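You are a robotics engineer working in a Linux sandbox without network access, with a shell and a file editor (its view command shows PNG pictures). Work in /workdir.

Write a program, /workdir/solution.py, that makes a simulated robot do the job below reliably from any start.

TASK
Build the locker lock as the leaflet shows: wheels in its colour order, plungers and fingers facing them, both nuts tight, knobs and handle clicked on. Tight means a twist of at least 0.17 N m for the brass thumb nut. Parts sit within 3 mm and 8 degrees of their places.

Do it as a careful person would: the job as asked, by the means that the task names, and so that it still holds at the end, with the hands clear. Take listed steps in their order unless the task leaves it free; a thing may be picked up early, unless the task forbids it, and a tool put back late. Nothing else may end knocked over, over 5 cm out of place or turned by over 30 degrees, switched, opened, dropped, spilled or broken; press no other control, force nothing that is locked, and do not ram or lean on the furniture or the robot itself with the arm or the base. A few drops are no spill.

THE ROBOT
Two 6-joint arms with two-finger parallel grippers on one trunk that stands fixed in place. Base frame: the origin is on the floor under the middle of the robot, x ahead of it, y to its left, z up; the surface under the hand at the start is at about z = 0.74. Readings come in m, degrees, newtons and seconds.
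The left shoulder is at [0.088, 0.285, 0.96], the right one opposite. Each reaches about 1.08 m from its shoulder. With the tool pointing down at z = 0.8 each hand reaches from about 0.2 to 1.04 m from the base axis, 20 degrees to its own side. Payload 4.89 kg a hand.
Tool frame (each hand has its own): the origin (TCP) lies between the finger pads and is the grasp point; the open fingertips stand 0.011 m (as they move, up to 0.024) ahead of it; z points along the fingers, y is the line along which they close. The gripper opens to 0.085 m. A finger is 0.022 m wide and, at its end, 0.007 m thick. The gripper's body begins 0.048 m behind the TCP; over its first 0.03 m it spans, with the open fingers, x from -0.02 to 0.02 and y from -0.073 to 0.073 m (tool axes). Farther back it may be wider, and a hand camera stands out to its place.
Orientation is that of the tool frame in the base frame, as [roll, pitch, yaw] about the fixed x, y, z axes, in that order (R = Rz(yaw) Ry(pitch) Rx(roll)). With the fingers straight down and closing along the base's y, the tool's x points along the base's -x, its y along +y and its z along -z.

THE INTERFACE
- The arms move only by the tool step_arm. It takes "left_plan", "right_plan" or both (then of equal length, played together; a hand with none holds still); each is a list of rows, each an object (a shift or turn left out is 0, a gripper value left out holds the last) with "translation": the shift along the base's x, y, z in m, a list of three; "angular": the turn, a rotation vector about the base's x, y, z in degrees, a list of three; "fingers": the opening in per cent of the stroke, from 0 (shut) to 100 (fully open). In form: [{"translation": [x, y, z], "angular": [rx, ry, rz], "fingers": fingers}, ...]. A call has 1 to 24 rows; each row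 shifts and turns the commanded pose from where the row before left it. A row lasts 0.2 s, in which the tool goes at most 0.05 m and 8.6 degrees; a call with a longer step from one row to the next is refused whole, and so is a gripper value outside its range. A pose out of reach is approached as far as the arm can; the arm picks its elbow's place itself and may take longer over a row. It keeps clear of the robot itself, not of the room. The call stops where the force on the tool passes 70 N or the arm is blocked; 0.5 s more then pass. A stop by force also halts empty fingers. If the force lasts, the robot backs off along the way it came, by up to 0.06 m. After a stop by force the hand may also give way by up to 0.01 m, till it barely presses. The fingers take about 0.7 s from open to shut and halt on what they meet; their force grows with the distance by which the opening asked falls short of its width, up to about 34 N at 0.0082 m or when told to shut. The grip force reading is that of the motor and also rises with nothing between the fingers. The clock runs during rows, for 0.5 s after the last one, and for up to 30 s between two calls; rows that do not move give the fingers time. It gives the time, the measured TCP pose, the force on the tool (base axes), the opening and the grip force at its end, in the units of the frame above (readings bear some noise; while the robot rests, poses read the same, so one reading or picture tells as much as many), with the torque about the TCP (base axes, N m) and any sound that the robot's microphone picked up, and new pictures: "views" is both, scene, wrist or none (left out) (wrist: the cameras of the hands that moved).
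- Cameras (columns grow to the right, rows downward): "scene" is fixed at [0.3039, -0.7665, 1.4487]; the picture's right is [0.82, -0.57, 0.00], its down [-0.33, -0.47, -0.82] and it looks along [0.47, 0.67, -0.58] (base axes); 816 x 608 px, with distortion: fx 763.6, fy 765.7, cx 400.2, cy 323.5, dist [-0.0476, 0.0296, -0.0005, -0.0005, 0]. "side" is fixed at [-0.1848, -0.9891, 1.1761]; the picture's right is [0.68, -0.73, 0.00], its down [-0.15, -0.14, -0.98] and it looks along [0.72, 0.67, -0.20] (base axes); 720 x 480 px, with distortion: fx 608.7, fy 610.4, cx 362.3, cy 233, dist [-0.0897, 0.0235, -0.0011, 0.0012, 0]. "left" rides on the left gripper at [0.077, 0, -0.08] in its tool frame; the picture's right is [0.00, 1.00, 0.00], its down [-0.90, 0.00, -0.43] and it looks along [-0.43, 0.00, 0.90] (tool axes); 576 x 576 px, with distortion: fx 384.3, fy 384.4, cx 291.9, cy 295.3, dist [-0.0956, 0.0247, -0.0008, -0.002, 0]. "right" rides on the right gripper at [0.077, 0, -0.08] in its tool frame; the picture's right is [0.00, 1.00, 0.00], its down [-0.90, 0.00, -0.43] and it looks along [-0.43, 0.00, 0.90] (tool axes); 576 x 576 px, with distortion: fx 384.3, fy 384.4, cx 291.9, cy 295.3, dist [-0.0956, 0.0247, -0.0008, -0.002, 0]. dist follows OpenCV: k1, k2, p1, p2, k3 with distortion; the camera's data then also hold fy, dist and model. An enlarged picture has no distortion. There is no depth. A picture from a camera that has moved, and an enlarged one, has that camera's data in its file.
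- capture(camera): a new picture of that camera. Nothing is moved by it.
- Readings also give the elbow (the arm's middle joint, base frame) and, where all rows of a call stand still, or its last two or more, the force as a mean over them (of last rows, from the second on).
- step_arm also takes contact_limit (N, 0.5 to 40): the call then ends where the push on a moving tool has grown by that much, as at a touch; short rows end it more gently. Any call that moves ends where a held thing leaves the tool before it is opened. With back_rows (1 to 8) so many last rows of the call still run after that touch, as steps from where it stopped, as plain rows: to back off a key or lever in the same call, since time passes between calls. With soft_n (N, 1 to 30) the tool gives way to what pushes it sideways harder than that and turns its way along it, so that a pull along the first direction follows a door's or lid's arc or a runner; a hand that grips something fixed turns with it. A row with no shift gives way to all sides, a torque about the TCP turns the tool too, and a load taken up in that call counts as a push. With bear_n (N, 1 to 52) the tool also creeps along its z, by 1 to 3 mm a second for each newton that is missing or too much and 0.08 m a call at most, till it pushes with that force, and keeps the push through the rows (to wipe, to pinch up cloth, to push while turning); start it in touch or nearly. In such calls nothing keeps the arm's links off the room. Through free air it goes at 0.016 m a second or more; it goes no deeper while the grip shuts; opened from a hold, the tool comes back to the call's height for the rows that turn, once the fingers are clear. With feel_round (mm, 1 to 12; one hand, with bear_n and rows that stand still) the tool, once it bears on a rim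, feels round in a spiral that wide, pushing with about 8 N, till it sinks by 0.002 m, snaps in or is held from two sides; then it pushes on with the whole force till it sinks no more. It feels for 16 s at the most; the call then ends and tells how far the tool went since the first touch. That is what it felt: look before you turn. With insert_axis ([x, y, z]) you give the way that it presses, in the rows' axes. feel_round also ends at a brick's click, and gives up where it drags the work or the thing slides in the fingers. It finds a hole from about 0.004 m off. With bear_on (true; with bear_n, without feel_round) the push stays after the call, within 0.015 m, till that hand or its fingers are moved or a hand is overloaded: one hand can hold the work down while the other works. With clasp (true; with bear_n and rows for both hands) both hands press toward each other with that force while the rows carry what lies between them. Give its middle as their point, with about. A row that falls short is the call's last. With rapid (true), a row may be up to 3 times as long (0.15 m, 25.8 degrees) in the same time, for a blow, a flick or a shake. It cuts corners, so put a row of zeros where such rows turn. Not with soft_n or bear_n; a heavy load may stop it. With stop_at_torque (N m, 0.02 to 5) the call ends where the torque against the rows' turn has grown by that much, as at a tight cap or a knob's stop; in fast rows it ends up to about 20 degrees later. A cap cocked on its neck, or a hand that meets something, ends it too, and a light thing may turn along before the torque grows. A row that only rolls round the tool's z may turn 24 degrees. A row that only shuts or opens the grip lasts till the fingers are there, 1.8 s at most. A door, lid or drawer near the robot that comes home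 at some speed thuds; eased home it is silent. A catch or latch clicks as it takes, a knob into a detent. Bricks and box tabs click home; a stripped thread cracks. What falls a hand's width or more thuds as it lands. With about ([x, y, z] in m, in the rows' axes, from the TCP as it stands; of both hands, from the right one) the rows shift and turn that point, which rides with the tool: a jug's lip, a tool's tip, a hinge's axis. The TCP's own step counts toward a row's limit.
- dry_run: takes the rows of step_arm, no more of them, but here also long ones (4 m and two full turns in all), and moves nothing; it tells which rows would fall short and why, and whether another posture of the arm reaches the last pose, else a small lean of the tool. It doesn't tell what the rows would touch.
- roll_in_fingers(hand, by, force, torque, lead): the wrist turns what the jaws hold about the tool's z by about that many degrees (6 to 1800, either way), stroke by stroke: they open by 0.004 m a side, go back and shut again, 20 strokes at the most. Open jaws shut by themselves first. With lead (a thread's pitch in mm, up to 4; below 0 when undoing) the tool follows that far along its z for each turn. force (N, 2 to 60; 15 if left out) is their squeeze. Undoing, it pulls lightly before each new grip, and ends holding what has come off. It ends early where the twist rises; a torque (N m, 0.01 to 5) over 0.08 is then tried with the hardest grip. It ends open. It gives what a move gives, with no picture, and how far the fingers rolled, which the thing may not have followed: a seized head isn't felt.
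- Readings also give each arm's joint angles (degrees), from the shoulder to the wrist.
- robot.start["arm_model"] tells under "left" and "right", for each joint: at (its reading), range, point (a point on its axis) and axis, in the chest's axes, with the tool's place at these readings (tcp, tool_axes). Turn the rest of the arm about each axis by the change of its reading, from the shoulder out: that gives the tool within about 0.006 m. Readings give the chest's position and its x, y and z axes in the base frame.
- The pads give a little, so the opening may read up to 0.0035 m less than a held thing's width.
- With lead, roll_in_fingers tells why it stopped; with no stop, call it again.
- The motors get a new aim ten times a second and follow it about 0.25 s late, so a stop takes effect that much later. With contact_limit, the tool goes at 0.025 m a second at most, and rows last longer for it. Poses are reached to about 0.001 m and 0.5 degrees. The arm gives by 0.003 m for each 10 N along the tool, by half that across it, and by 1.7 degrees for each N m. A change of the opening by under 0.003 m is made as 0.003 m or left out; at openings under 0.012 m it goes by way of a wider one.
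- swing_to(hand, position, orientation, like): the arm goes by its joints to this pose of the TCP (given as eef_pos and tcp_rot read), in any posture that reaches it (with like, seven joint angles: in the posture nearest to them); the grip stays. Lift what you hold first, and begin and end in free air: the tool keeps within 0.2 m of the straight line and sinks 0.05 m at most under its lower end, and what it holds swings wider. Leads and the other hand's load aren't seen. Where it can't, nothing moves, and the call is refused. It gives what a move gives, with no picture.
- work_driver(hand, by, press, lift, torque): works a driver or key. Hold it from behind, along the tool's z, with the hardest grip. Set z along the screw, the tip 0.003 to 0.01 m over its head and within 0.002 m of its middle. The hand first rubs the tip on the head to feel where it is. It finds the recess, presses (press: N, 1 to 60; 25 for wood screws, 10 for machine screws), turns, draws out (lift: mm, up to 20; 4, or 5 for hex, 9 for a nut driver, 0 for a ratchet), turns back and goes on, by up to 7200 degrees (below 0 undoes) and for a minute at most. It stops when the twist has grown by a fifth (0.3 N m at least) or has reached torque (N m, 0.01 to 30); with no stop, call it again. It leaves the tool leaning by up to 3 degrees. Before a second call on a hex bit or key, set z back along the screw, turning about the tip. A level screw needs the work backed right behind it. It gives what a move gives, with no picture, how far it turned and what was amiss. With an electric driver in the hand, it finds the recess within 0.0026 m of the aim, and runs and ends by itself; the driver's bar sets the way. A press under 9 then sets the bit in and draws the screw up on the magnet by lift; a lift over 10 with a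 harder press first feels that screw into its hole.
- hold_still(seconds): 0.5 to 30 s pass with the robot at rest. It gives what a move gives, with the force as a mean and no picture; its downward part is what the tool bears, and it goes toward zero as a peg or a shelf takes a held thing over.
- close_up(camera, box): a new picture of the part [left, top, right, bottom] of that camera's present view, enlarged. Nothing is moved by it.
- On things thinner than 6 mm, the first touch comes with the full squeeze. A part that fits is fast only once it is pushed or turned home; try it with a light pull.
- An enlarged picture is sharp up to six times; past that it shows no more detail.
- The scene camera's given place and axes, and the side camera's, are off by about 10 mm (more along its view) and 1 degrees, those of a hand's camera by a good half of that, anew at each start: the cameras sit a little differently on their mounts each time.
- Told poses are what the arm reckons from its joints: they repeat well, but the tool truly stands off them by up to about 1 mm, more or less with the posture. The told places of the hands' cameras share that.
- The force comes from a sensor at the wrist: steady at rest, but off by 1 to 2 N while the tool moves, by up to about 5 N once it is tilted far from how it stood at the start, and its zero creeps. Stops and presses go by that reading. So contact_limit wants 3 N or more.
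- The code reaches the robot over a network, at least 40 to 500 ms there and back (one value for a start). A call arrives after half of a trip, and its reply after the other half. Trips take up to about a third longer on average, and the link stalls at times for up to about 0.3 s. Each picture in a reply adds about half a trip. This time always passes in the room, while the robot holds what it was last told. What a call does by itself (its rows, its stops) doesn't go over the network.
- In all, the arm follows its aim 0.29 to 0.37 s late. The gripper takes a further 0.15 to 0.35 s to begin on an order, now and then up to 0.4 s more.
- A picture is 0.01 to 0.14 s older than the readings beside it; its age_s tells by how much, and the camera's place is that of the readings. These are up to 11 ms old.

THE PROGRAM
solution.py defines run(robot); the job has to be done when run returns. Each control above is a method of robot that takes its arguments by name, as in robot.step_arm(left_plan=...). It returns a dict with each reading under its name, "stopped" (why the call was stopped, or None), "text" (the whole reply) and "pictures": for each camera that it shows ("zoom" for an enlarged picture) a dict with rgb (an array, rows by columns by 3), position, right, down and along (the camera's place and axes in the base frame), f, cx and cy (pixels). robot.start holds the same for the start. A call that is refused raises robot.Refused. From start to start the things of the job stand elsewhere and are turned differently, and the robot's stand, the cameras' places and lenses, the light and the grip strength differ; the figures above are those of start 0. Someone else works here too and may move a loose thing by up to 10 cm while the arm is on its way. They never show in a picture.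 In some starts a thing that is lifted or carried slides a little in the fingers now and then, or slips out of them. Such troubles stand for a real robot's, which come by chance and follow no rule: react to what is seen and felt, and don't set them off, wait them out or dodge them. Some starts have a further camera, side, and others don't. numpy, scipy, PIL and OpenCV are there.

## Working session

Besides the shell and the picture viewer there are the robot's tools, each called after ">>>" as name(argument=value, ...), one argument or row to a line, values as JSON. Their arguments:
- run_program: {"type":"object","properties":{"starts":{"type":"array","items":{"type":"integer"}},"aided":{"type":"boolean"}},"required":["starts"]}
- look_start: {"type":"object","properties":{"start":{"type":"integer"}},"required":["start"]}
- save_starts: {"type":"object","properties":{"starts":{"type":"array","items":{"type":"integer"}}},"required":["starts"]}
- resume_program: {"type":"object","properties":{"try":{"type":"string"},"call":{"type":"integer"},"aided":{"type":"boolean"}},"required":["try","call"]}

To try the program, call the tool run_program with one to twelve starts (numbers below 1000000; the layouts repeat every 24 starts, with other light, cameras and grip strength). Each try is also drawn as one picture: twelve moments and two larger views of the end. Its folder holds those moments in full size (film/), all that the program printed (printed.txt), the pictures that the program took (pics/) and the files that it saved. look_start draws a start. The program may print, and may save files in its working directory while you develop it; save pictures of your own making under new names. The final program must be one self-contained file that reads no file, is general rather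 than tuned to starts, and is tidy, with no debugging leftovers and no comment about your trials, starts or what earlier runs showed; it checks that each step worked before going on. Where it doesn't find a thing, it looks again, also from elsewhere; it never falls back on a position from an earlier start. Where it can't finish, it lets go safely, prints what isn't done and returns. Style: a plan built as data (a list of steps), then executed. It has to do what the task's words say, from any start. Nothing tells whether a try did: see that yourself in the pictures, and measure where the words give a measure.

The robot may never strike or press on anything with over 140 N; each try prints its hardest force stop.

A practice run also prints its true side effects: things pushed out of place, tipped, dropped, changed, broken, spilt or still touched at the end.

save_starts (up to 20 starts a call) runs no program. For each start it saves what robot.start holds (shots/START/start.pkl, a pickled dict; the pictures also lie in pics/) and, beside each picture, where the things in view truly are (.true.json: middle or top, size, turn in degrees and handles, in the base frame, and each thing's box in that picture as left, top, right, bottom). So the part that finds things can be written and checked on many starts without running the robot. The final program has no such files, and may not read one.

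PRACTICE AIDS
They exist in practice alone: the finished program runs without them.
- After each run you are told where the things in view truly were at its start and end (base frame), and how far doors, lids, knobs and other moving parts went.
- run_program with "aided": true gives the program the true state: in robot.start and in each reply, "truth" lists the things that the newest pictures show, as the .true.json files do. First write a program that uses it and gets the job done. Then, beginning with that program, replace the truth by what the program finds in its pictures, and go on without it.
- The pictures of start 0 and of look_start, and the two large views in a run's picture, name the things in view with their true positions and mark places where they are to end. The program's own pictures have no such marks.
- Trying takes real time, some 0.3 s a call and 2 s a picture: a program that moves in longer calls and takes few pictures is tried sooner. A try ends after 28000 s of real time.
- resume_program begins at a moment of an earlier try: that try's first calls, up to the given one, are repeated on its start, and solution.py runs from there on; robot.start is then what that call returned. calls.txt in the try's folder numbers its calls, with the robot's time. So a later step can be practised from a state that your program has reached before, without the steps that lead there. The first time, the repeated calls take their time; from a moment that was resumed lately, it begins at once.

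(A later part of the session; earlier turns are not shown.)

```bash
cd /workdir && cat src/e_arm.py src/f_bench.py src/g_plan.py
```

```text
# ---------------------------------------------------------------- the arms

FULL_STRETCH = 817.0  # upper arm and forearm in line
WRIST_ASIDE = 134.0  # from the arm's plane to the wrist
WRIST_LINK = 100.0
TOOL_LENGTH = 242.0  # from the wrist to the TCP
ARM_RADIUS = 48.0
DOWN = np.diag([-1.0, 1.0, -1.0])


def tool_axes(yaw, lean=0.0, towards=0.0):
    """Fingers down and the camera looking along yaw, then leaned so that the fingers point towards a bearing."""
    return turn(lean * heading(towards - 90)) @ turn((0, 0, yaw)) @ DOWN


@dataclass
class Posture:
    slack: np.ndarray  # what is left of the arm's stretch
    roll: np.ndarray  # the last joint, counter-clockwise seen from behind the tool
    room: np.ndarray  # the gap to the wall


class Arm:
    """One arm with its hand and camera."""

    def __init__(self, robot, name):
        self.robot, self.name = robot, name
        self.side = 1 if name == "left" else -1
        self.reply = robot.start
        self.offset = np.zeros(3)  # what the arm's own reckoning is short of
        self.shoulder = 1000 * (np.array(robot.start["arm_model"][name]["point"][0]) + robot.start["chest position"])
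        self.lens = robot.start["pictures"][name]
        self.told_mount = inverse(self.tool) @ camera_pose(self.lens)
        self.mount, self.doubt = self.told_mount, 12.0
        self.wall = flat(0, 1e4, 0)  # its y points into the wall
        self.rest = pose((370, 310 * self.side, 1000), DOWN)
        self.lag = np.zeros(6)  # from the tool to the pose last commanded

    def reading(self, what):
        return np.array(self.reply[f"{self.name}_{what}"], float)

    @property
    def tool(self):
        axes = Rotation.from_euler("xyz", self.reading("tcp_rot"), degrees=True).as_matrix()
        return pose(1000 * self.reading("eef_pos") + self.offset, axes)

    @property
    def aim(self):
        return nudged(self.tool, self.lag)

    @property
    def opening(self):
        return 1000 * float(self.reading("grip_width"))

    @property
    def force(self):
        return self.reading("ft_force")

    def posture(self, tool):
        """How the arm stands for a tool pose, or for an array of them."""
        x, z = tool[..., :3, 0], tool[..., :3, 2]
        wrist = tool[..., :3, 3] - TOOL_LENGTH * z - self.shoulder
        aside = np.degrees(np.arcsin(np.minimum(1.0, WRIST_ASIDE / np.linalg.norm(wrist[..., :2], axis=-1))))
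        across = heading(bearing(wrist) + self.side * aside + 90)
        link = np.cross(z, across)
        link /= np.linalg.norm(link, axis=-1, keepdims=True) + 1e-9
        forearm_end = wrist - WRIST_LINK * link + self.side * WRIST_ASIDE * across
        roll = np.degrees(np.arctan2((np.cross(link, x) * z).sum(-1), -(link * x).sum(-1)))
        depth = inverse(self.wall)[1]
        joints = (np.stack([wrist, forearm_end]) + self.shoulder) @ depth[:3] + depth[3]
        hand = (depth @ tool)[..., :3] @ HAND_CORNERS.T + (depth @ tool)[..., 3:]
        return Posture(FULL_STRETCH - np.linalg.norm(forearm_end, axis=-1), roll,
                       -np.maximum(joints.max(0) + ARM_RADIUS, hand.max(-1)))

    def reaches(self, tool, slack=3.0):
        posture = self.posture(tool)
        return (posture.slack > slack) & (np.abs(posture.roll) < 168) & (posture.room > 15) & (self.side * tool[..., 1, 3] > -250)

    def drawn_in(self, tool):
        """The nearest pose with these axes that is in reach and off the wall."""
        for _ in range(4):
            posture = self.posture(tool)
            if posture.slack > 2 and posture.room > 13:
                break
            inward = heading(bearing(self.shoulder - tool[:3, 3]))
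            tool = shifted(tool, max(0.0, 2.5 - posture.slack) * inward - max(0.0, 14 - posture.room) * self.wall[:3, 1])
        return tool

    def eye_at(self, position, axes):
        """The tool pose that brings the camera to a position, as nearly as the arm can."""
        return self.drawn_in(pose(position - axes @ self.mount[:3, 3], axes))

    def way(self, start, end, pace):
        """Poses from start to end, one for each row, turning the way that the last joint allows."""
        spin = yaw_of(end[:3, :3] @ start[:3, :3].T)
        spin += 360 * np.round((self.posture(end).roll - self.posture(start).roll - spin) / 360)
        rest = turn_of(turn((0, 0, -spin)) @ end[:3, :3] @ start[:3, :3].T)
        shift = end[:3, 3] - start[:3, 3]
        count = int(np.ceil(max(np.linalg.norm(shift) / pace, np.linalg.norm(rest + spin * UP) / 8.0, 1e-6)))
        return [self.drawn_in(pose(start[:3, 3] + t * shift, turn(t * spin * UP) @ turn(t * rest) @ start[:3, :3]))
                for t in np.arange(1, count) / count] + [end]

    def play(self, rows, **options):
        """Runs the rows; tells whether they ran to their end."""
        for batch in (rows[first:first + 24] for first in range(0, len(rows), 24)):
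            aim = self.aim
            for row in batch:
                aim = nudged(aim, np.r_[1000 * np.array(row.get("translation", (0, 0, 0))), row.get("angular", (0, 0, 0))])
            self.reply = self.robot.step_arm(**{f"{self.name}_plan": batch}, **options)
            lag = difference(aim, self.tool)
            followed = not self.reply["stopped"] and "bear_n" not in options and np.linalg.norm(lag) < 4
            self.lag = lag * followed * (1.0 if np.linalg.norm(self.force) > 2 else 0.75)
            if self.reply["stopped"]:
                return False
        return True

    def move(self, *goals, pace=46.0, opening=None, idle=1, **options):
        rows, here = [], self.aim
        for goal in goals:
            for there in self.way(here, goal, pace):
                shift, spin = there[:3, 3] - here[:3, 3], turn_of(there[:3, :3] @ here[:3, :3].T)
                count = int(max(np.linalg.norm(shift) / 49.5, np.linalg.norm(spin) / 8.5)) + 1
                rows += [{"translation": (shift / count / 1000).tolist(), "angular": (spin / count).tolist()}] * count
                here = there
        if opening is not None:
            rows[len(rows) // 2] = dict(rows[len(rows) // 2], fingers=100 * min(opening / STROKE, 1.0))
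        return self.play(rows + [{}] * idle, **options)

    def roll(self, by, **options):
        """Turns the tool about its own z, clockwise seen from behind."""
        count = int(abs(by) / 23) + 1
        return self.play([{"angular": (self.tool[:3, 2] * by / count).tolist()}] * count + [{}], **options)

    def screw(self, by, torque, lead):
        """Turns what is between the fingers, stroke by stroke; tells whether the twist rose to the torque."""
        self.reply = self.robot.roll_in_fingers(hand=self.name, by=by, torque=torque, lead=lead)
        self.lag = np.zeros(6)
        return "rose to the torque" in (self.reply["stopped"] or "")

    def fingers(self, opening):
        return self.play([{"fingers": 100 * float(np.clip(opening / STROKE, 0, 1))}])

    def look(self, points=None):
        """A picture that just holds the points, or the camera's whole view."""
        size = len(self.lens["rgb"])
        box = [0, 0, size, size]
        if points is not None:
            seen = apply(inverse(self.tool @ self.mount), points)
            rays = np.clip(seen[:, :2] / np.maximum(seen[:, 2:], 10), -1, 1)
            rays *= 1 + self.lens["dist"][0] * (rays ** 2).sum(1, keepdims=True)
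            uv = np.clip(self.lens["f"] * rays + (self.lens["cx"], self.lens["cy"]), 0, size)
            half = int(np.clip(np.ptp(uv, axis=0).max() / 2, size / 12, size / 2))
            u, v = np.clip((uv.min(0) + uv.max(0)) / 2, half, size - half).astype(int).tolist()
            box = [u - half, v - half, u + half, v + half]
        picture = self.robot.close_up(camera=self.name, box=box)["pictures"]["zoom"]
        tool = shifted(camera_pose(picture) @ inverse(self.told_mount), self.offset)
        return View(picture, tool, tool @ self.mount, self.doubt, self.opening)


# ---------------------------------------------------------------- what stands on the table

class Setback(Exception):
    """Something did not go as meant; worth another look and another try."""


class Stuck(Exception):
    """The job cannot go on."""


@dataclass(eq=False)
class Part:
    kind: Kind
    at: np.ndarray
    fitted: bool = False

    @property
    def middle(self):
        return apply(self.at, self.kind.shape.middle)


class Bench:
    """The table and everything on it, as last seen."""

    def __init__(self):
        self.base = self.table = None
        self.fixtures = {}
        self.parts = []
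        self.wanted = []  # the kind of each part that the lock needs

    def things(self, but=None):
        return [*self.fixtures.items(), *((p.kind.shape, p.at) for p in self.parts if p is not but)]

    def loose(self, kind):
        return [p for p in self.parts if p.kind is kind and not p.fitted]

    def missing(self):
        return {kind for kind in self.wanted if sum(p.kind is kind for p in self.parts) < self.wanted.count(kind)}

    def add(self, kind, at):
        self.parts.append(Part(kind, at))
        if kind.shape is COVER:
            self.fixtures.setdefault(STICKS, at)

    def covers(self, spot):
        """Whether a known part accounts for what is seen at a spot."""
        return any(p.kind.shape.distance(apply(inverse(p.at), spot)) < 9 for p in self.parts)


class Relief:
    """The height of whatever stands on each square millimetre of the table, grown sideways by a margin."""

    CORNER, SIZE = np.array([200, -900]), np.array([1200, 1800])

    def __init__(self, things, margin, ground=TABLE_Z):
        self.heights = np.full(self.SIZE[::-1], ground, np.float32)
        hulls = [apply(at, s.hull()) for shape, at in things for s in shape.solids]
        for hull in sorted(hulls, key=lambda h: h[:, 2].max()):
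            outline = cv2.convexHull(np.rint(hull[:, :2] - self.CORNER).astype(np.int32))
            cv2.fillConvexPoly(self.heights, outline, max(hull[:, 2].max(), ground))
        self.heights = cv2.dilate(self.heights, disc(margin))

    def under(self, points):
        cells = np.clip(np.rint(points[..., :2] - self.CORNER).astype(int), 0, self.SIZE - 1)
        return self.heights[cells[..., 1], cells[..., 0]]

    def room(self, at, points):
        """How far points that ride on a pose could sink before they touch."""
        points = apply(at, points)
        return (points[:, 2] - self.under(points)).min()


@functools.lru_cache
def hand_points(*openings):
    return np.vstack([CAMERA_AND_WRIST.skin(10), *(hand_shape(round(opening)).skin(4) for opening in openings)])


# ---------------------------------------------------------------- choosing grasps

SPARE = 5.0  # between each open pad and the part
STAND_OFF = 65.0  # how far back the hand waits while it looks at a part
MOST_PITCH = 48
REGRASP_COST = 4.0


@dataclass
class Place:
    """Where a part is to end."""
    at: np.ndarray
    depth: float = 20.0  # how far it comes straight down to get there
    lean: float = 90.0  # the most that the tool may lean
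    fall: float = 0.0  # how far it may be left to slide down by itself, where the fingers cannot follow
    proud: float = 0.0  # how far short it comes to rest until it is made fast
    finish: str = None  # how it is fitted; None for a spot on the table


@dataclass
class Grasp:
    come: np.ndarray  # the tool's pose in the part's frame as the fingers shut
    held: np.ndarray  # the same while the part is carried
    leave: np.ndarray  # the tool's pose in the place's frame as the fingers open
    width: float
    opening: float
    cost: float


@dataclass
class Move:
    cost: float
    part: Part
    arm: Arm
    grasp: Grasp
    place: Place


def tool_over(hold, top, pitch, cant):
    """The tool's pose over a part's axis, as deep as the hold allows and with the pads' lowest corner close to the axis."""
    tip, half = fingertip(hold.width), hold.width / 2 + SPARE + 7.5
    tool = pose(rotation=turn((0, pitch, 0)) @ DOWN)
    corner = 11 * np.sign(pitch)
    tool = shifted(tool, (corner * (1 - abs(pitch) / 50), 0, 0) - apply(tool, (-corner, 0, tip)))
    canted = pose((max(hold.low, 0) + top) / 2 * UP, turn((cant, 0, 0)))
    lowest = apply(canted @ tool, corners((-11, -half, tip), (11, half, tip)))[:, 2].min()
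    return canted @ raised(tool, (hold.low - lowest) / canted[2, 2])


@functools.lru_cache
def upright_grasps(kind):
    """Grasps with which a part can be fitted or set down."""
    grasps, top = [], kind.shape.high[2]
    for hold in kind.holds:
        for pitch, cant, skew in itertools.product(either_way(*range(0, MOST_PITCH + 1, 6)), hold.cants, hold.skews):
            come = flat(0, 0, 0, skew) @ tool_over(hold, top, pitch, cant)
            held = tool_over(hold, top, pitch, 0) if hold.squares_up else come
            opening = (hold.width + 30 * abs(heading(skew)[1])) / heading(skew)[0] + 2 * SPARE
            cost = hold.cost + abs(pitch) / 12 + abs(cant) / 2.5 + abs(skew) / 6
            for across, along in itertools.product(hold.across, hold.along):
                spot = flat(along, 0, 0, across)
                grasps.append(Grasp(spot @ come, spot @ held, spot @ held, hold.width, opening, cost + abs(along) / 25))
    return grasps


@functools.lru_cache
def righting_grasps(kind):
    """Grasps near the top of a part that has fallen over; they leave it just over the table, leaning too little to fall again."""
    grasps, shape = [], kind.shape
    waist = max(shape.high[2] - 5, shape.middle[2])
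    steady = np.degrees(np.arctan2(shape.solids[0].high[:2].min(), shape.middle[2])) - 9
    pitches = either_way(*range(24, int(MOST_PITCH + steady), 6))
    for hold, pitch, (aside, back) in itertools.product(kind.holds, pitches, ((8, 3), (6, 5), (3, 7))):
        grip = DOWN @ (-aside * np.sign(pitch), 0, back - fingertip(hold.width))
        come, leave = (pose(waist * UP, turn((0, p, 0))) @ pose(grip, DOWN) for p in (pitch, np.clip(pitch, -MOST_PITCH, MOST_PITCH)))
        points = np.vstack([hand_shape(hold.width).hull(), apply(inverse(come), shape.solids[0].hull())])
        leave = raised(leave, 2 - apply(leave, points)[:, 2].min())
        for across, along in itertools.product(hold.across, hold.along):
            spot = flat(along, 0, 0, across)
            if hand_shape(hold.width + 3).distance(apply(inverse(spot @ come), shape.skin(3))).min() > 0.5:
                grasps.append(Grasp(spot @ come, spot @ come, spot @ leave, hold.width, hold.width + 2 * SPARE, abs(pitch) / 12 + aside / 2))
    return grasps


def strain(arm, tools, rise):
    """What each tool pose costs the arm; infinite where it, or the way up from it, is out of reach."""
    posture = arm.posture(tools)
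    sight = (tools[..., :3, :3] @ (arm.mount[:3, 3] - 20 * UP))
    slant = np.degrees(np.arccos(sight[..., 2] / np.linalg.norm(sight, axis=-1)))
    cost = (posture.roll / 160) ** 4 + np.maximum(slant - 42, 0) / 8 + np.maximum(20 - posture.slack, 0) / 12
    return np.where(arm.reaches(tools, 4) & arm.reaches(raised(tools, rise), 2.5) & (slant < 67) & (lean_of(tools) > 127), cost, np.inf)


class Planner:
    """Finds the next move of one part: to its place in the lock if it can, else to a free spot on the way.

    After setbacks it varies its choice, so that the same move is not tried over and over.
    """

    def __init__(self, bench, arms, part, setbacks=0):
        self.bench, self.arms, self.part, self.setbacks = bench, arms, part, setbacks
        self.tight, self.wide = (Relief(bench.things(but=part), margin) for margin in (1, 4))
        self.fallen = lean_of(part.at) > 45
        self.grasps = righting_grasps(part.kind) if self.fallen else upright_grasps(part.kind)
        whim = np.random.default_rng(setbacks).random(len(self.grasps)) * max(setbacks - 1, 0)
        tools = part.at @ np.array([g.come for g in self.grasps])
        self.pick_costs = {arm: [g.cost for g in self.grasps] + whim + strain(arm, tools, 15) for arm in arms}
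        self.pick_crowding = functools.lru_cache(None)(self.pick_crowding)

    def crowding(self, tool, *openings):
        hand = hand_points(*(round(opening) for opening in openings))
        if self.wide.room(tool, hand) > 0.9:
            return 0.0
        return 1.5 if self.tight.room(tool, hand) > 0.9 else np.inf

    def pick_crowding(self, index):
        grasp = self.grasps[index]
        tool = self.part.at @ grasp.come
        swing = yaw_of(grasp.come @ inverse(grasp.held))
        swung = [raised(self.part.at @ grasp.come @ inverse(grasp.held), 2) @ flat(0, 0, 0, -swing * t) for t in (0, 0.3, 0.6)]
        if abs(swing) > 5 and min(self.wide.room(at, self.part.kind.shape.skin(6)) for at in swung) < 0:
            return np.inf
        return max(self.crowding(tool @ pose(-back * UP), grasp.width, grasp.opening) for back in (0, 12, 25, 45))

    def move_to(self, place):
        """The cheapest move straight to a place, or None."""
        kind = self.part.kind
        yaws = np.arange(0, 360, 30 if self.fallen else 15 if kind.reversible else kind.period or 360)
        ends = np.array([place.at @ flat(0, 0, 0, yaw) for yaw in yaws])
        tools = ends[:, None] @ np.array([g.leave for g in self.grasps])
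        best = None
        for arm in self.arms:
            costs = self.pick_costs[arm] + strain(arm, tools, place.depth + 8)
            costs[180 - lean_of(tools) > place.lean + 0.5] = np.inf
            for end, index in zip(*np.unravel_index(np.argsort(costs, axis=None), costs.shape)):
                if costs[end, index] >= (best.cost if best else np.inf):
                    break
                grasp, cost = self.grasps[index], costs[end, index] + self.pick_crowding(index)
                if cost < np.inf:
                    cost += self.crowding(raised(tools[end, index], place.fall), grasp.width, grasp.width + 2 * SPARE)
                if cost < (best.cost if best else np.inf):
                    best = Move(cost, self.part, arm, grasp, replace(place, at=tools[end, index] @ inverse(grasp.held)))
        return best

    def free_spots(self, near):
        """Poses on the near half of the table with room all round, the handiest first."""
        roomy = Relief(self.bench.things(but=self.part), 22)
        spots = [self.bench.base @ flat(x, y, 0, yaw) for x in range(-300, 301, 20) for y in range(-290, -100, 20)
                 for yaw in range(-150, 181, 30)]
        spots.sort(key=lambda at: apart(at, near) + 0.3 * apart(at, self.part.at) + abs(wrap(yaw_of(at) - yaw_of(near))))
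        free = (at for at in spots if roomy.room(at, self.part.kind.shape.skin(6)) > -0.5)
        return itertools.islice(free, 12 * self.setbacks, 12 * self.setbacks + 300, 5)

    def next_move(self, goal):
        if self.fallen:
            return next(filter(None, (self.move_to(Place(spot)) for spot in self.free_spots(self.part.at))), None)
        direct = self.move_to(goal)
        if direct and direct.cost < REGRASP_COST:
            return direct
        for spot in self.free_spots(goal.at):
            first = self.move_to(Place(spot))
            second = first and Planner(self.bench, self.arms, Part(self.part.kind, spot)).move_to(goal)
            if second:
                first.cost += second.cost + REGRASP_COST
                return direct if direct and direct.cost < first.cost else first
        return direct
```

```bash
cd /workdir && cat src/h_survey.py
```

```text
# ---------------------------------------------------------------- looking the table over

CLEARANCE = 11.0


@dataclass
class Stranger:
    """A patch on the table that is not yet accounted for."""
    spot: np.ndarray
    reach: np.ndarray  # half the size of a box that holds the whole thing
    area: float
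    kinds: list  # what its colour allows it to be
    plain: bool  # whether it is seen whole and steeply enough to tell


class Lookout:
    """Uses the hand cameras to keep the bench up to date."""

    def __init__(self, bench, arms):
        self.bench, self.arms = bench, arms
        self.colours = None

    def detour(self, arm, start, goal, load):
        """The tool's poses at the bends of a way on which its load stays over bare table for as long as it can."""
        clutter = Relief(self.bench.things(but=load), int(min(load.kind.shape.radius, 30)) + 10)
        middle = apply(inverse(start), load.middle)
        first, last = apply(start, middle) * (1, 1, 0), apply(goal, middle) * (1, 1, 0)
        bends = np.array([first, *((x, y * arm.side, 0) for x in range(580, 1000, 35) for y in range(-200, 560, 35))])
        gates = np.array([last, *(last + 115 * heading(np.arange(0, 360, 15)))])

        def cost(a, b):
            cluttered = clutter.under(a + np.linspace(0, 1, 60).reshape(-1, 1, 1, 1) * (b - a)) > TABLE_Z
            length = np.linalg.norm(b - a, axis=-1)
            return length * (1 + 10 * cluttered.mean(0)) + 30 * (length > 0)

        costs = cost(first, bends[:, None]) + cost(bends[:, None], gates) + cost(gates, last)
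        bend, gate = np.unravel_index(costs.argmin(), costs.shape)
        spots = np.array([first, bends[bend], gates[gate]])
        gone = np.cumsum(np.linalg.norm(np.diff(spots, axis=0), axis=1))
        turns = [start, *arm.way(start, goal, 10)]
        level = min(apply(t, middle)[2] for t in (start, goal)) * UP
        return [arm.drawn_in(pose(spot + level, turns[round((len(turns) - 1) * length / (gone[-1] + 1e-6))][:3, :3]) @ pose(-middle))
                for spot, length, chosen in zip(spots[1:], gone, (bend, gate)) if chosen]

    def travel(self, arm, goal, opening=None, load=None):
        """Takes the hand, with the part that it may hold, to a pose, passing over whatever is or may be in the way."""
        for other in self.arms:
            if other is not arm and goal is not arm.rest and apart(other.tool, other.rest) > 20:
                self.travel(other, other.rest)
        start = arm.aim
        points, bends = hand_points(round(arm.opening), round(opening or arm.opening)), [start, goal]
        if load:
            points = np.vstack([points, apply(inverse(start) @ load.at, load.kind.shape.skin(4))])
            bends[1:1] = self.detour(arm, start, goal, load)
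        relief, poses = Relief(self.bench.things(but=load), 14, TABLE_Z + 21), []
        for leg in zip(bends, bends[1:]):
            level = min(t[2, 3] for t in leg)
            for _ in range(5):
                ends = [arm.drawn_in(raised(t, max(0.0, level - t[2, 3]))) for t in leg]
                lack = CLEARANCE - min(relief.room(t, points) for t in [ends[0], *arm.way(*ends, 10)])
                if lack <= 0:
                    break
                level = max(level + lack + 0.5, min(level + 2 * lack, max(t[2, 3] for t in leg)))
            poses += [ends[0], ends[0], ends[1], ends[1]]
        if not arm.move(*poses, goal, opening=opening, pace=30 if load else 46):
            raise Setback(f"the {arm.name} arm was stopped on its way: {arm.reply['stopped']}")

    def hover(self, arm, eye, yaw=0.0, lean=0.0):
        self.travel(arm, arm.eye_at(eye, tool_axes(yaw, lean, bearing(eye - arm.shoulder))), opening=STROKE)

    def find_base(self, arm):
        for y in (50, 200, -100):
            self.hover(arm, np.array([650, y, TABLE_Z + 360]))
            view = arm.look()
            match, at = max((search(view, BASE, [flat(830, y, TABLE_Z + z, yaw) for yaw in range(-130, -49, 2)], 220, 4.0)[0]
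                             for z in (-14, 0, 14)), key=lambda item: item[0])
            if match > 0.22:
                self.bench.base = flat(*at[:2, 3], TABLE_Z, yaw_of(at))
                return
        raise Stuck("the lock's base is nowhere to be seen")

    def calibrate(self, arm):
        """Finds how the camera really sits on the hand, from the finger pads and four views of the base."""
        base, outward = self.bench.base, bearing(self.bench.base[:3, 3] - arm.shoulder)
        self.hover(arm, apply(base, (-20 * arm.side, -200, 340)))
        views = [arm.look()]
        axes = tool_axes(outward + 120, 12, outward)
        self.travel(arm, arm.drawn_in(pose(apply(base, (-40 * arm.side, 0, FLOOR)) - 115 * axes[:, 2], axes)))
        for roll in (0, 120, 120):
            arm.roll(roll)
            views.append(arm.look())

        def placed(x):
            mount = arm.told_mount @ nudged(np.eye(4), x[:6])
            return [inverse(v.tool @ mount) @ nudged(base, x[6:]) for v in views] + [inverse(mount)] * len(views)

        sights = [(v, BASE, 2.0, ()) for v in views]
        rough = fit(sights, placed, (6, 6, 12, 0.5, 0.5, 0.5, 20, 20, 0, 0, 0, 5), np.repeat((16, 12, 8, 6, 4, 3, 2), 2))
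        x = rough + fit(sights + [(v, PADS, 0.25, ()) for v in views], lambda x: placed(rough + x),
                        (6, 6, 12, 1, 1, 1, 20, 20, 2, 0.2, 0.2, 5), np.repeat((4, 3, 2, 1.5, 1, 0.7, 0.5, 0.3, 0.2), 2))
        if np.mean([v.support(BASE, v.camera @ at) for v, at in zip(views, placed(x))]) < 0.65 or abs(x[8]) > 4:
            raise Setback(f"the {arm.name} camera's pictures do not agree")
        print(arm.name, "calibration", x)  #D
        arm.mount, arm.doubt = arm.told_mount @ nudged(np.eye(4), x[:6]), 1.5
        if BASE not in self.bench.fixtures:
            self.bench.base = self.bench.table = self.bench.fixtures[BASE] = nudged(base, x[6:] * (1, 1, 0, 0, 0, 1))
        arm.offset = arm.offset + (self.bench.base - nudged(base, x[6:]))[:3, 3]

    def true_arm(self, arm):
        """Corrects the arm's reckoning in its present posture by a look at the base."""
        view, screens = arm.look(), [(p.kind.shape, p.at) for p in self.bench.parts]
        seen = refine([view], BASE, self.bench.base, (3, 3, 0, 0, 0, 0), COARSE[2:], screens, 1.5)
        print("  base", difference(seen, self.bench.base)[:2], view.support(BASE, seen, screens))  #D
        if view.support(BASE, seen, screens) > 0.6:
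            arm.offset = arm.offset + 0.7 * (self.bench.base - seen)[:3, 3]

    def find_table(self, arm):
        """The wall runs along the table's left edge, where the left arm has to mind it."""
        self.hover(arm, apply(self.bench.base, (-300, -300, 360)), yaw=30)
        view = arm.look()
        table = refine([view], TABLE, self.bench.table, (80, 80, 0, 0, 0, 0), (40, 20, 10, 5, 3), step=2.0)
        print("table", table[:3, 3], view.support(TABLE, table))  #D
        self.bench.table = table
        arm.wall = table @ flat(TABLE.low[0] - 12, 0, 0, 90)

    def read_leaflet(self, arm):
        """Finds the leaflet and takes the wheels' colours from its third panel."""
        for x in (-20, -130, 70):
            self.hover(arm, apply(self.bench.base, (x, -150, 330)), lean=22)
            view, at = arm.look(), self.bench.base @ flat(0, 230, 0) @ LEAFLET_STANCE
            for span in (170, 40, 20):
                at = search(view, LEAFLET, [nudged(at, (0, 0, 0, 0, 0, a)) for a in range(-8, 9, 2)], span, 3.0)[0][1]
            at = refine([view], LEAFLET, at, (20, 20, 0, 0, 0, 5), (10, 6, 4, 4, 3, 2, 2, 1.5, 1), step=2.0)
            print("leaflet", at[:3, 3], view.support(LEAFLET, at))  #D
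            drawn = apply(at, np.array(DRAWN_WHEELS)[:, None] + corners((-3.5, -1, 0), (3.5, 1, 0)))
            if view.support(LEAFLET, at) > 0.75 and view.open_at(view.project(drawn)).all():
                self.bench.fixtures[LEAFLET_STAND] = at @ inverse(LEAFLET_STANCE)
                close = arm.look(drawn.reshape(-1, 3))
                seen = np.median(tones(close.colours(drawn)), axis=1)[:, :2]
                print(seen)  #D
                self.colours = max(itertools.permutations(("red", "yellow", "blue")),
                                   key=lambda order: (seen * [KINDS[f"{c} wheel"].tone[:2] for c in order]).sum())
                return
        raise Stuck("the leaflet cannot be read")

    def strangers(self, view):
        """The patches on the table that look like parts and are none of the known ones, the largest first."""
        on_table = cv2.erode(view.shadow([(TABLE, self.bench.table)], 0), np.ones((15, 15))) > 0
        free = on_table & (view.shadow([(view.hand, view.tool), *self.bench.things()], 4) == 0)
        for uv, tone in sorted(patches(view, free), key=lambda patch: -len(patch[0])):
            points = view.on_level(uv, TABLE_Z + 10)
            spot = (points.min(0) + points.max(0)) / 2
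            area = len(uv) / view.scale(spot) ** 2
            kinds = [k for k in KINDS.values() if np.linalg.norm((tone - k.tone) * (1, 1, 0.35)) < 0.32]
            if area > 70 and kinds and sample(view.shadow(self.bench.things(), 5), uv).mean() < 0.5:
                margin = 45 if KINDS["cam"] in kinds and abs(tone[2]) < 0.7 and area < 700 else 16
                plain = view.shows(uv).all() and apart(pose(spot), view.camera) < 1.2 * (view.camera[2, 3] - TABLE_Z)
                yield Stranger(spot, np.ptp(points, axis=0) / 2 + (margin, margin, 14), area, kinds, plain)

    def scan(self, arm):
        """Adds the new parts in the camera's view to the bench; gives the strangers that it could not make out."""
        unclear = []
        for s in self.strangers(arm.look()):
            found = s.plain and recognise(arm.look(corners(s.spot - s.reach, s.spot + s.reach)), s.kinds, s.spot, s.area)
            print("  patch", s.spot[:2], round(s.area), found and (found[0].name, found[1][:2, 3], round(yaw_of(found[1]))))  #D
            if not found:
                unclear.append(s)
            elif not self.bench.covers(apply(found[1], found[0].shape.middle)):
                self.bench.add(*found)
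        return unclear

    def stand_over(self, spot, aside=0.0, height=260.0):
        """Brings the nearer arm's camera over a spot, aside of the arm's line by an angle; gives that arm."""
        arm = min(self.arms, key=lambda a: np.linalg.norm(spot - a.shoulder))
        yaw = bearing(spot - arm.shoulder) + aside * arm.side
        self.hover(arm, spot - 0.35 * height * heading(yaw) + height * UP, yaw, lean=8.0)
        return arm

    def survey(self):
        """Scans the whole table, then the unclear spots while parts are missing; gives what stays unclear."""
        unclear = []
        for arm in sorted(self.arms, key=lambda a: -apart(a.tool, a.rest)):
            for x, y, yaw, lean in ((110, -80, 0, 15), (125, -255, 0, 0), (370, -260, 10, 0), (370, -80, 10, 15)):
                self.hover(arm, apply(self.bench.table, (-x * arm.side, y, 360)), yaw * arm.side, lean)
                unclear += self.scan(arm)
        for aside, s in itertools.product((55, -40), unclear):
            if self.bench.missing() & set(s.kinds) and not self.bench.covers(s.spot):
                self.scan(self.stand_over(s.spot, aside))
        return [s for s in unclear if not self.bench.covers(s.spot)]

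    def examine(self, kind, spot, span):
        """Looks from three sides for a part that lies anyhow near a spot; tells whether it is there."""
        reach = np.array([span, span, 10]) + kind.shape.radius * np.array([1, 1, 0.3])
        height = max(200.0, 2 * kind.shape.radius)
        views = [self.stand_over(spot, aside, height).look(corners(spot - reach, spot + reach)) for aside in (-90, 0, 90)]
        at = locate(views, kind, spot, span, self.bench.things())
        print("  examine", kind.name, spot, None if at is None else (at[:3, 3], lean_of(at)))  #D
        if at is not None:
            if kind.reversible and lean_of(at) > 90:
                at = at @ pose(kind.shape.high[2] * UP, DOWN)
            if lean_of(at) < 5 and abs(at[2, 3] - TABLE_Z) < 2.5:
                at = flat(*at[:2, 3], TABLE_Z, yaw_of(at))
            self.bench.add(kind, at)
        return at is not None

    def examine_all(self, kind, strangers, near, radius):
        """Examines the likely strangers and the base, as far as they are within a radius of a point."""
        spots = [(s.spot, 10 + kind.shape.radius) for s in strangers if kind in s.kinds]
        spots.sort(key=lambda item: np.linalg.norm(item[0] - near))
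        spots += sorted([(apply(self.bench.base, (x, 0, 36)), 70) for x in (-120, 0, 120)], key=lambda item: np.linalg.norm(item[0] - near))
        done = []
        for spot, span in spots:
            if np.linalg.norm((spot - near)[:2]) < radius and all(np.linalg.norm(spot - other) > 15 for other in done):
                if self.examine(kind, spot, span):
                    return True
                done.append(spot)
        return False

    def seek(self, kind, near):
        """Looks for a part round where it was last seen, then everywhere."""
        near = np.r_[near[:2], TABLE_Z]
        strangers = [s for aside in (0, 70) for s in self.strangers(self.stand_over(near, aside, 330).look())]
        if not self.examine_all(kind, strangers, near, 220):
            strangers = self.survey()
            if kind in self.bench.missing():
                self.examine_all(kind, strangers, near, np.inf)

    def confirm(self, arm, part):
        """Corrects a loose part's pose from close by; tells whether it is still there."""
        kind, was, others = part.kind, part.at, self.bench.things(but=part)
        view = arm.look(around(kind.shape, was, 12))
        if lean_of(was) < 0.01:
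            fits = likely_poses(view, kind, np.r_[part.middle[:2], was[2, 3]], 8)
            at = max(fits, key=lambda item: item[0] - abs(wrap(yaw_of(item[1]) - yaw_of(was))) / 4000)[1]
            period = kind.period or 1e-6
            at = at @ flat(0, 0, 0, period * round(wrap(yaw_of(was) - yaw_of(at)) / period))
        else:
            at = refine([view], kind.shape, was, (2, 2, 0, 0, 0, 0), COARSE[2:], others)
        marked = turned_to_mark(view, kind, at) if kind.mark else None
        part.at = at if marked is None else marked
        print("  confirm", kind.name, view.support(kind.shape, at, others), difference(part.at, was), marked is not None)  #D
        return view.support(kind.shape, at, others) > 0.5
```

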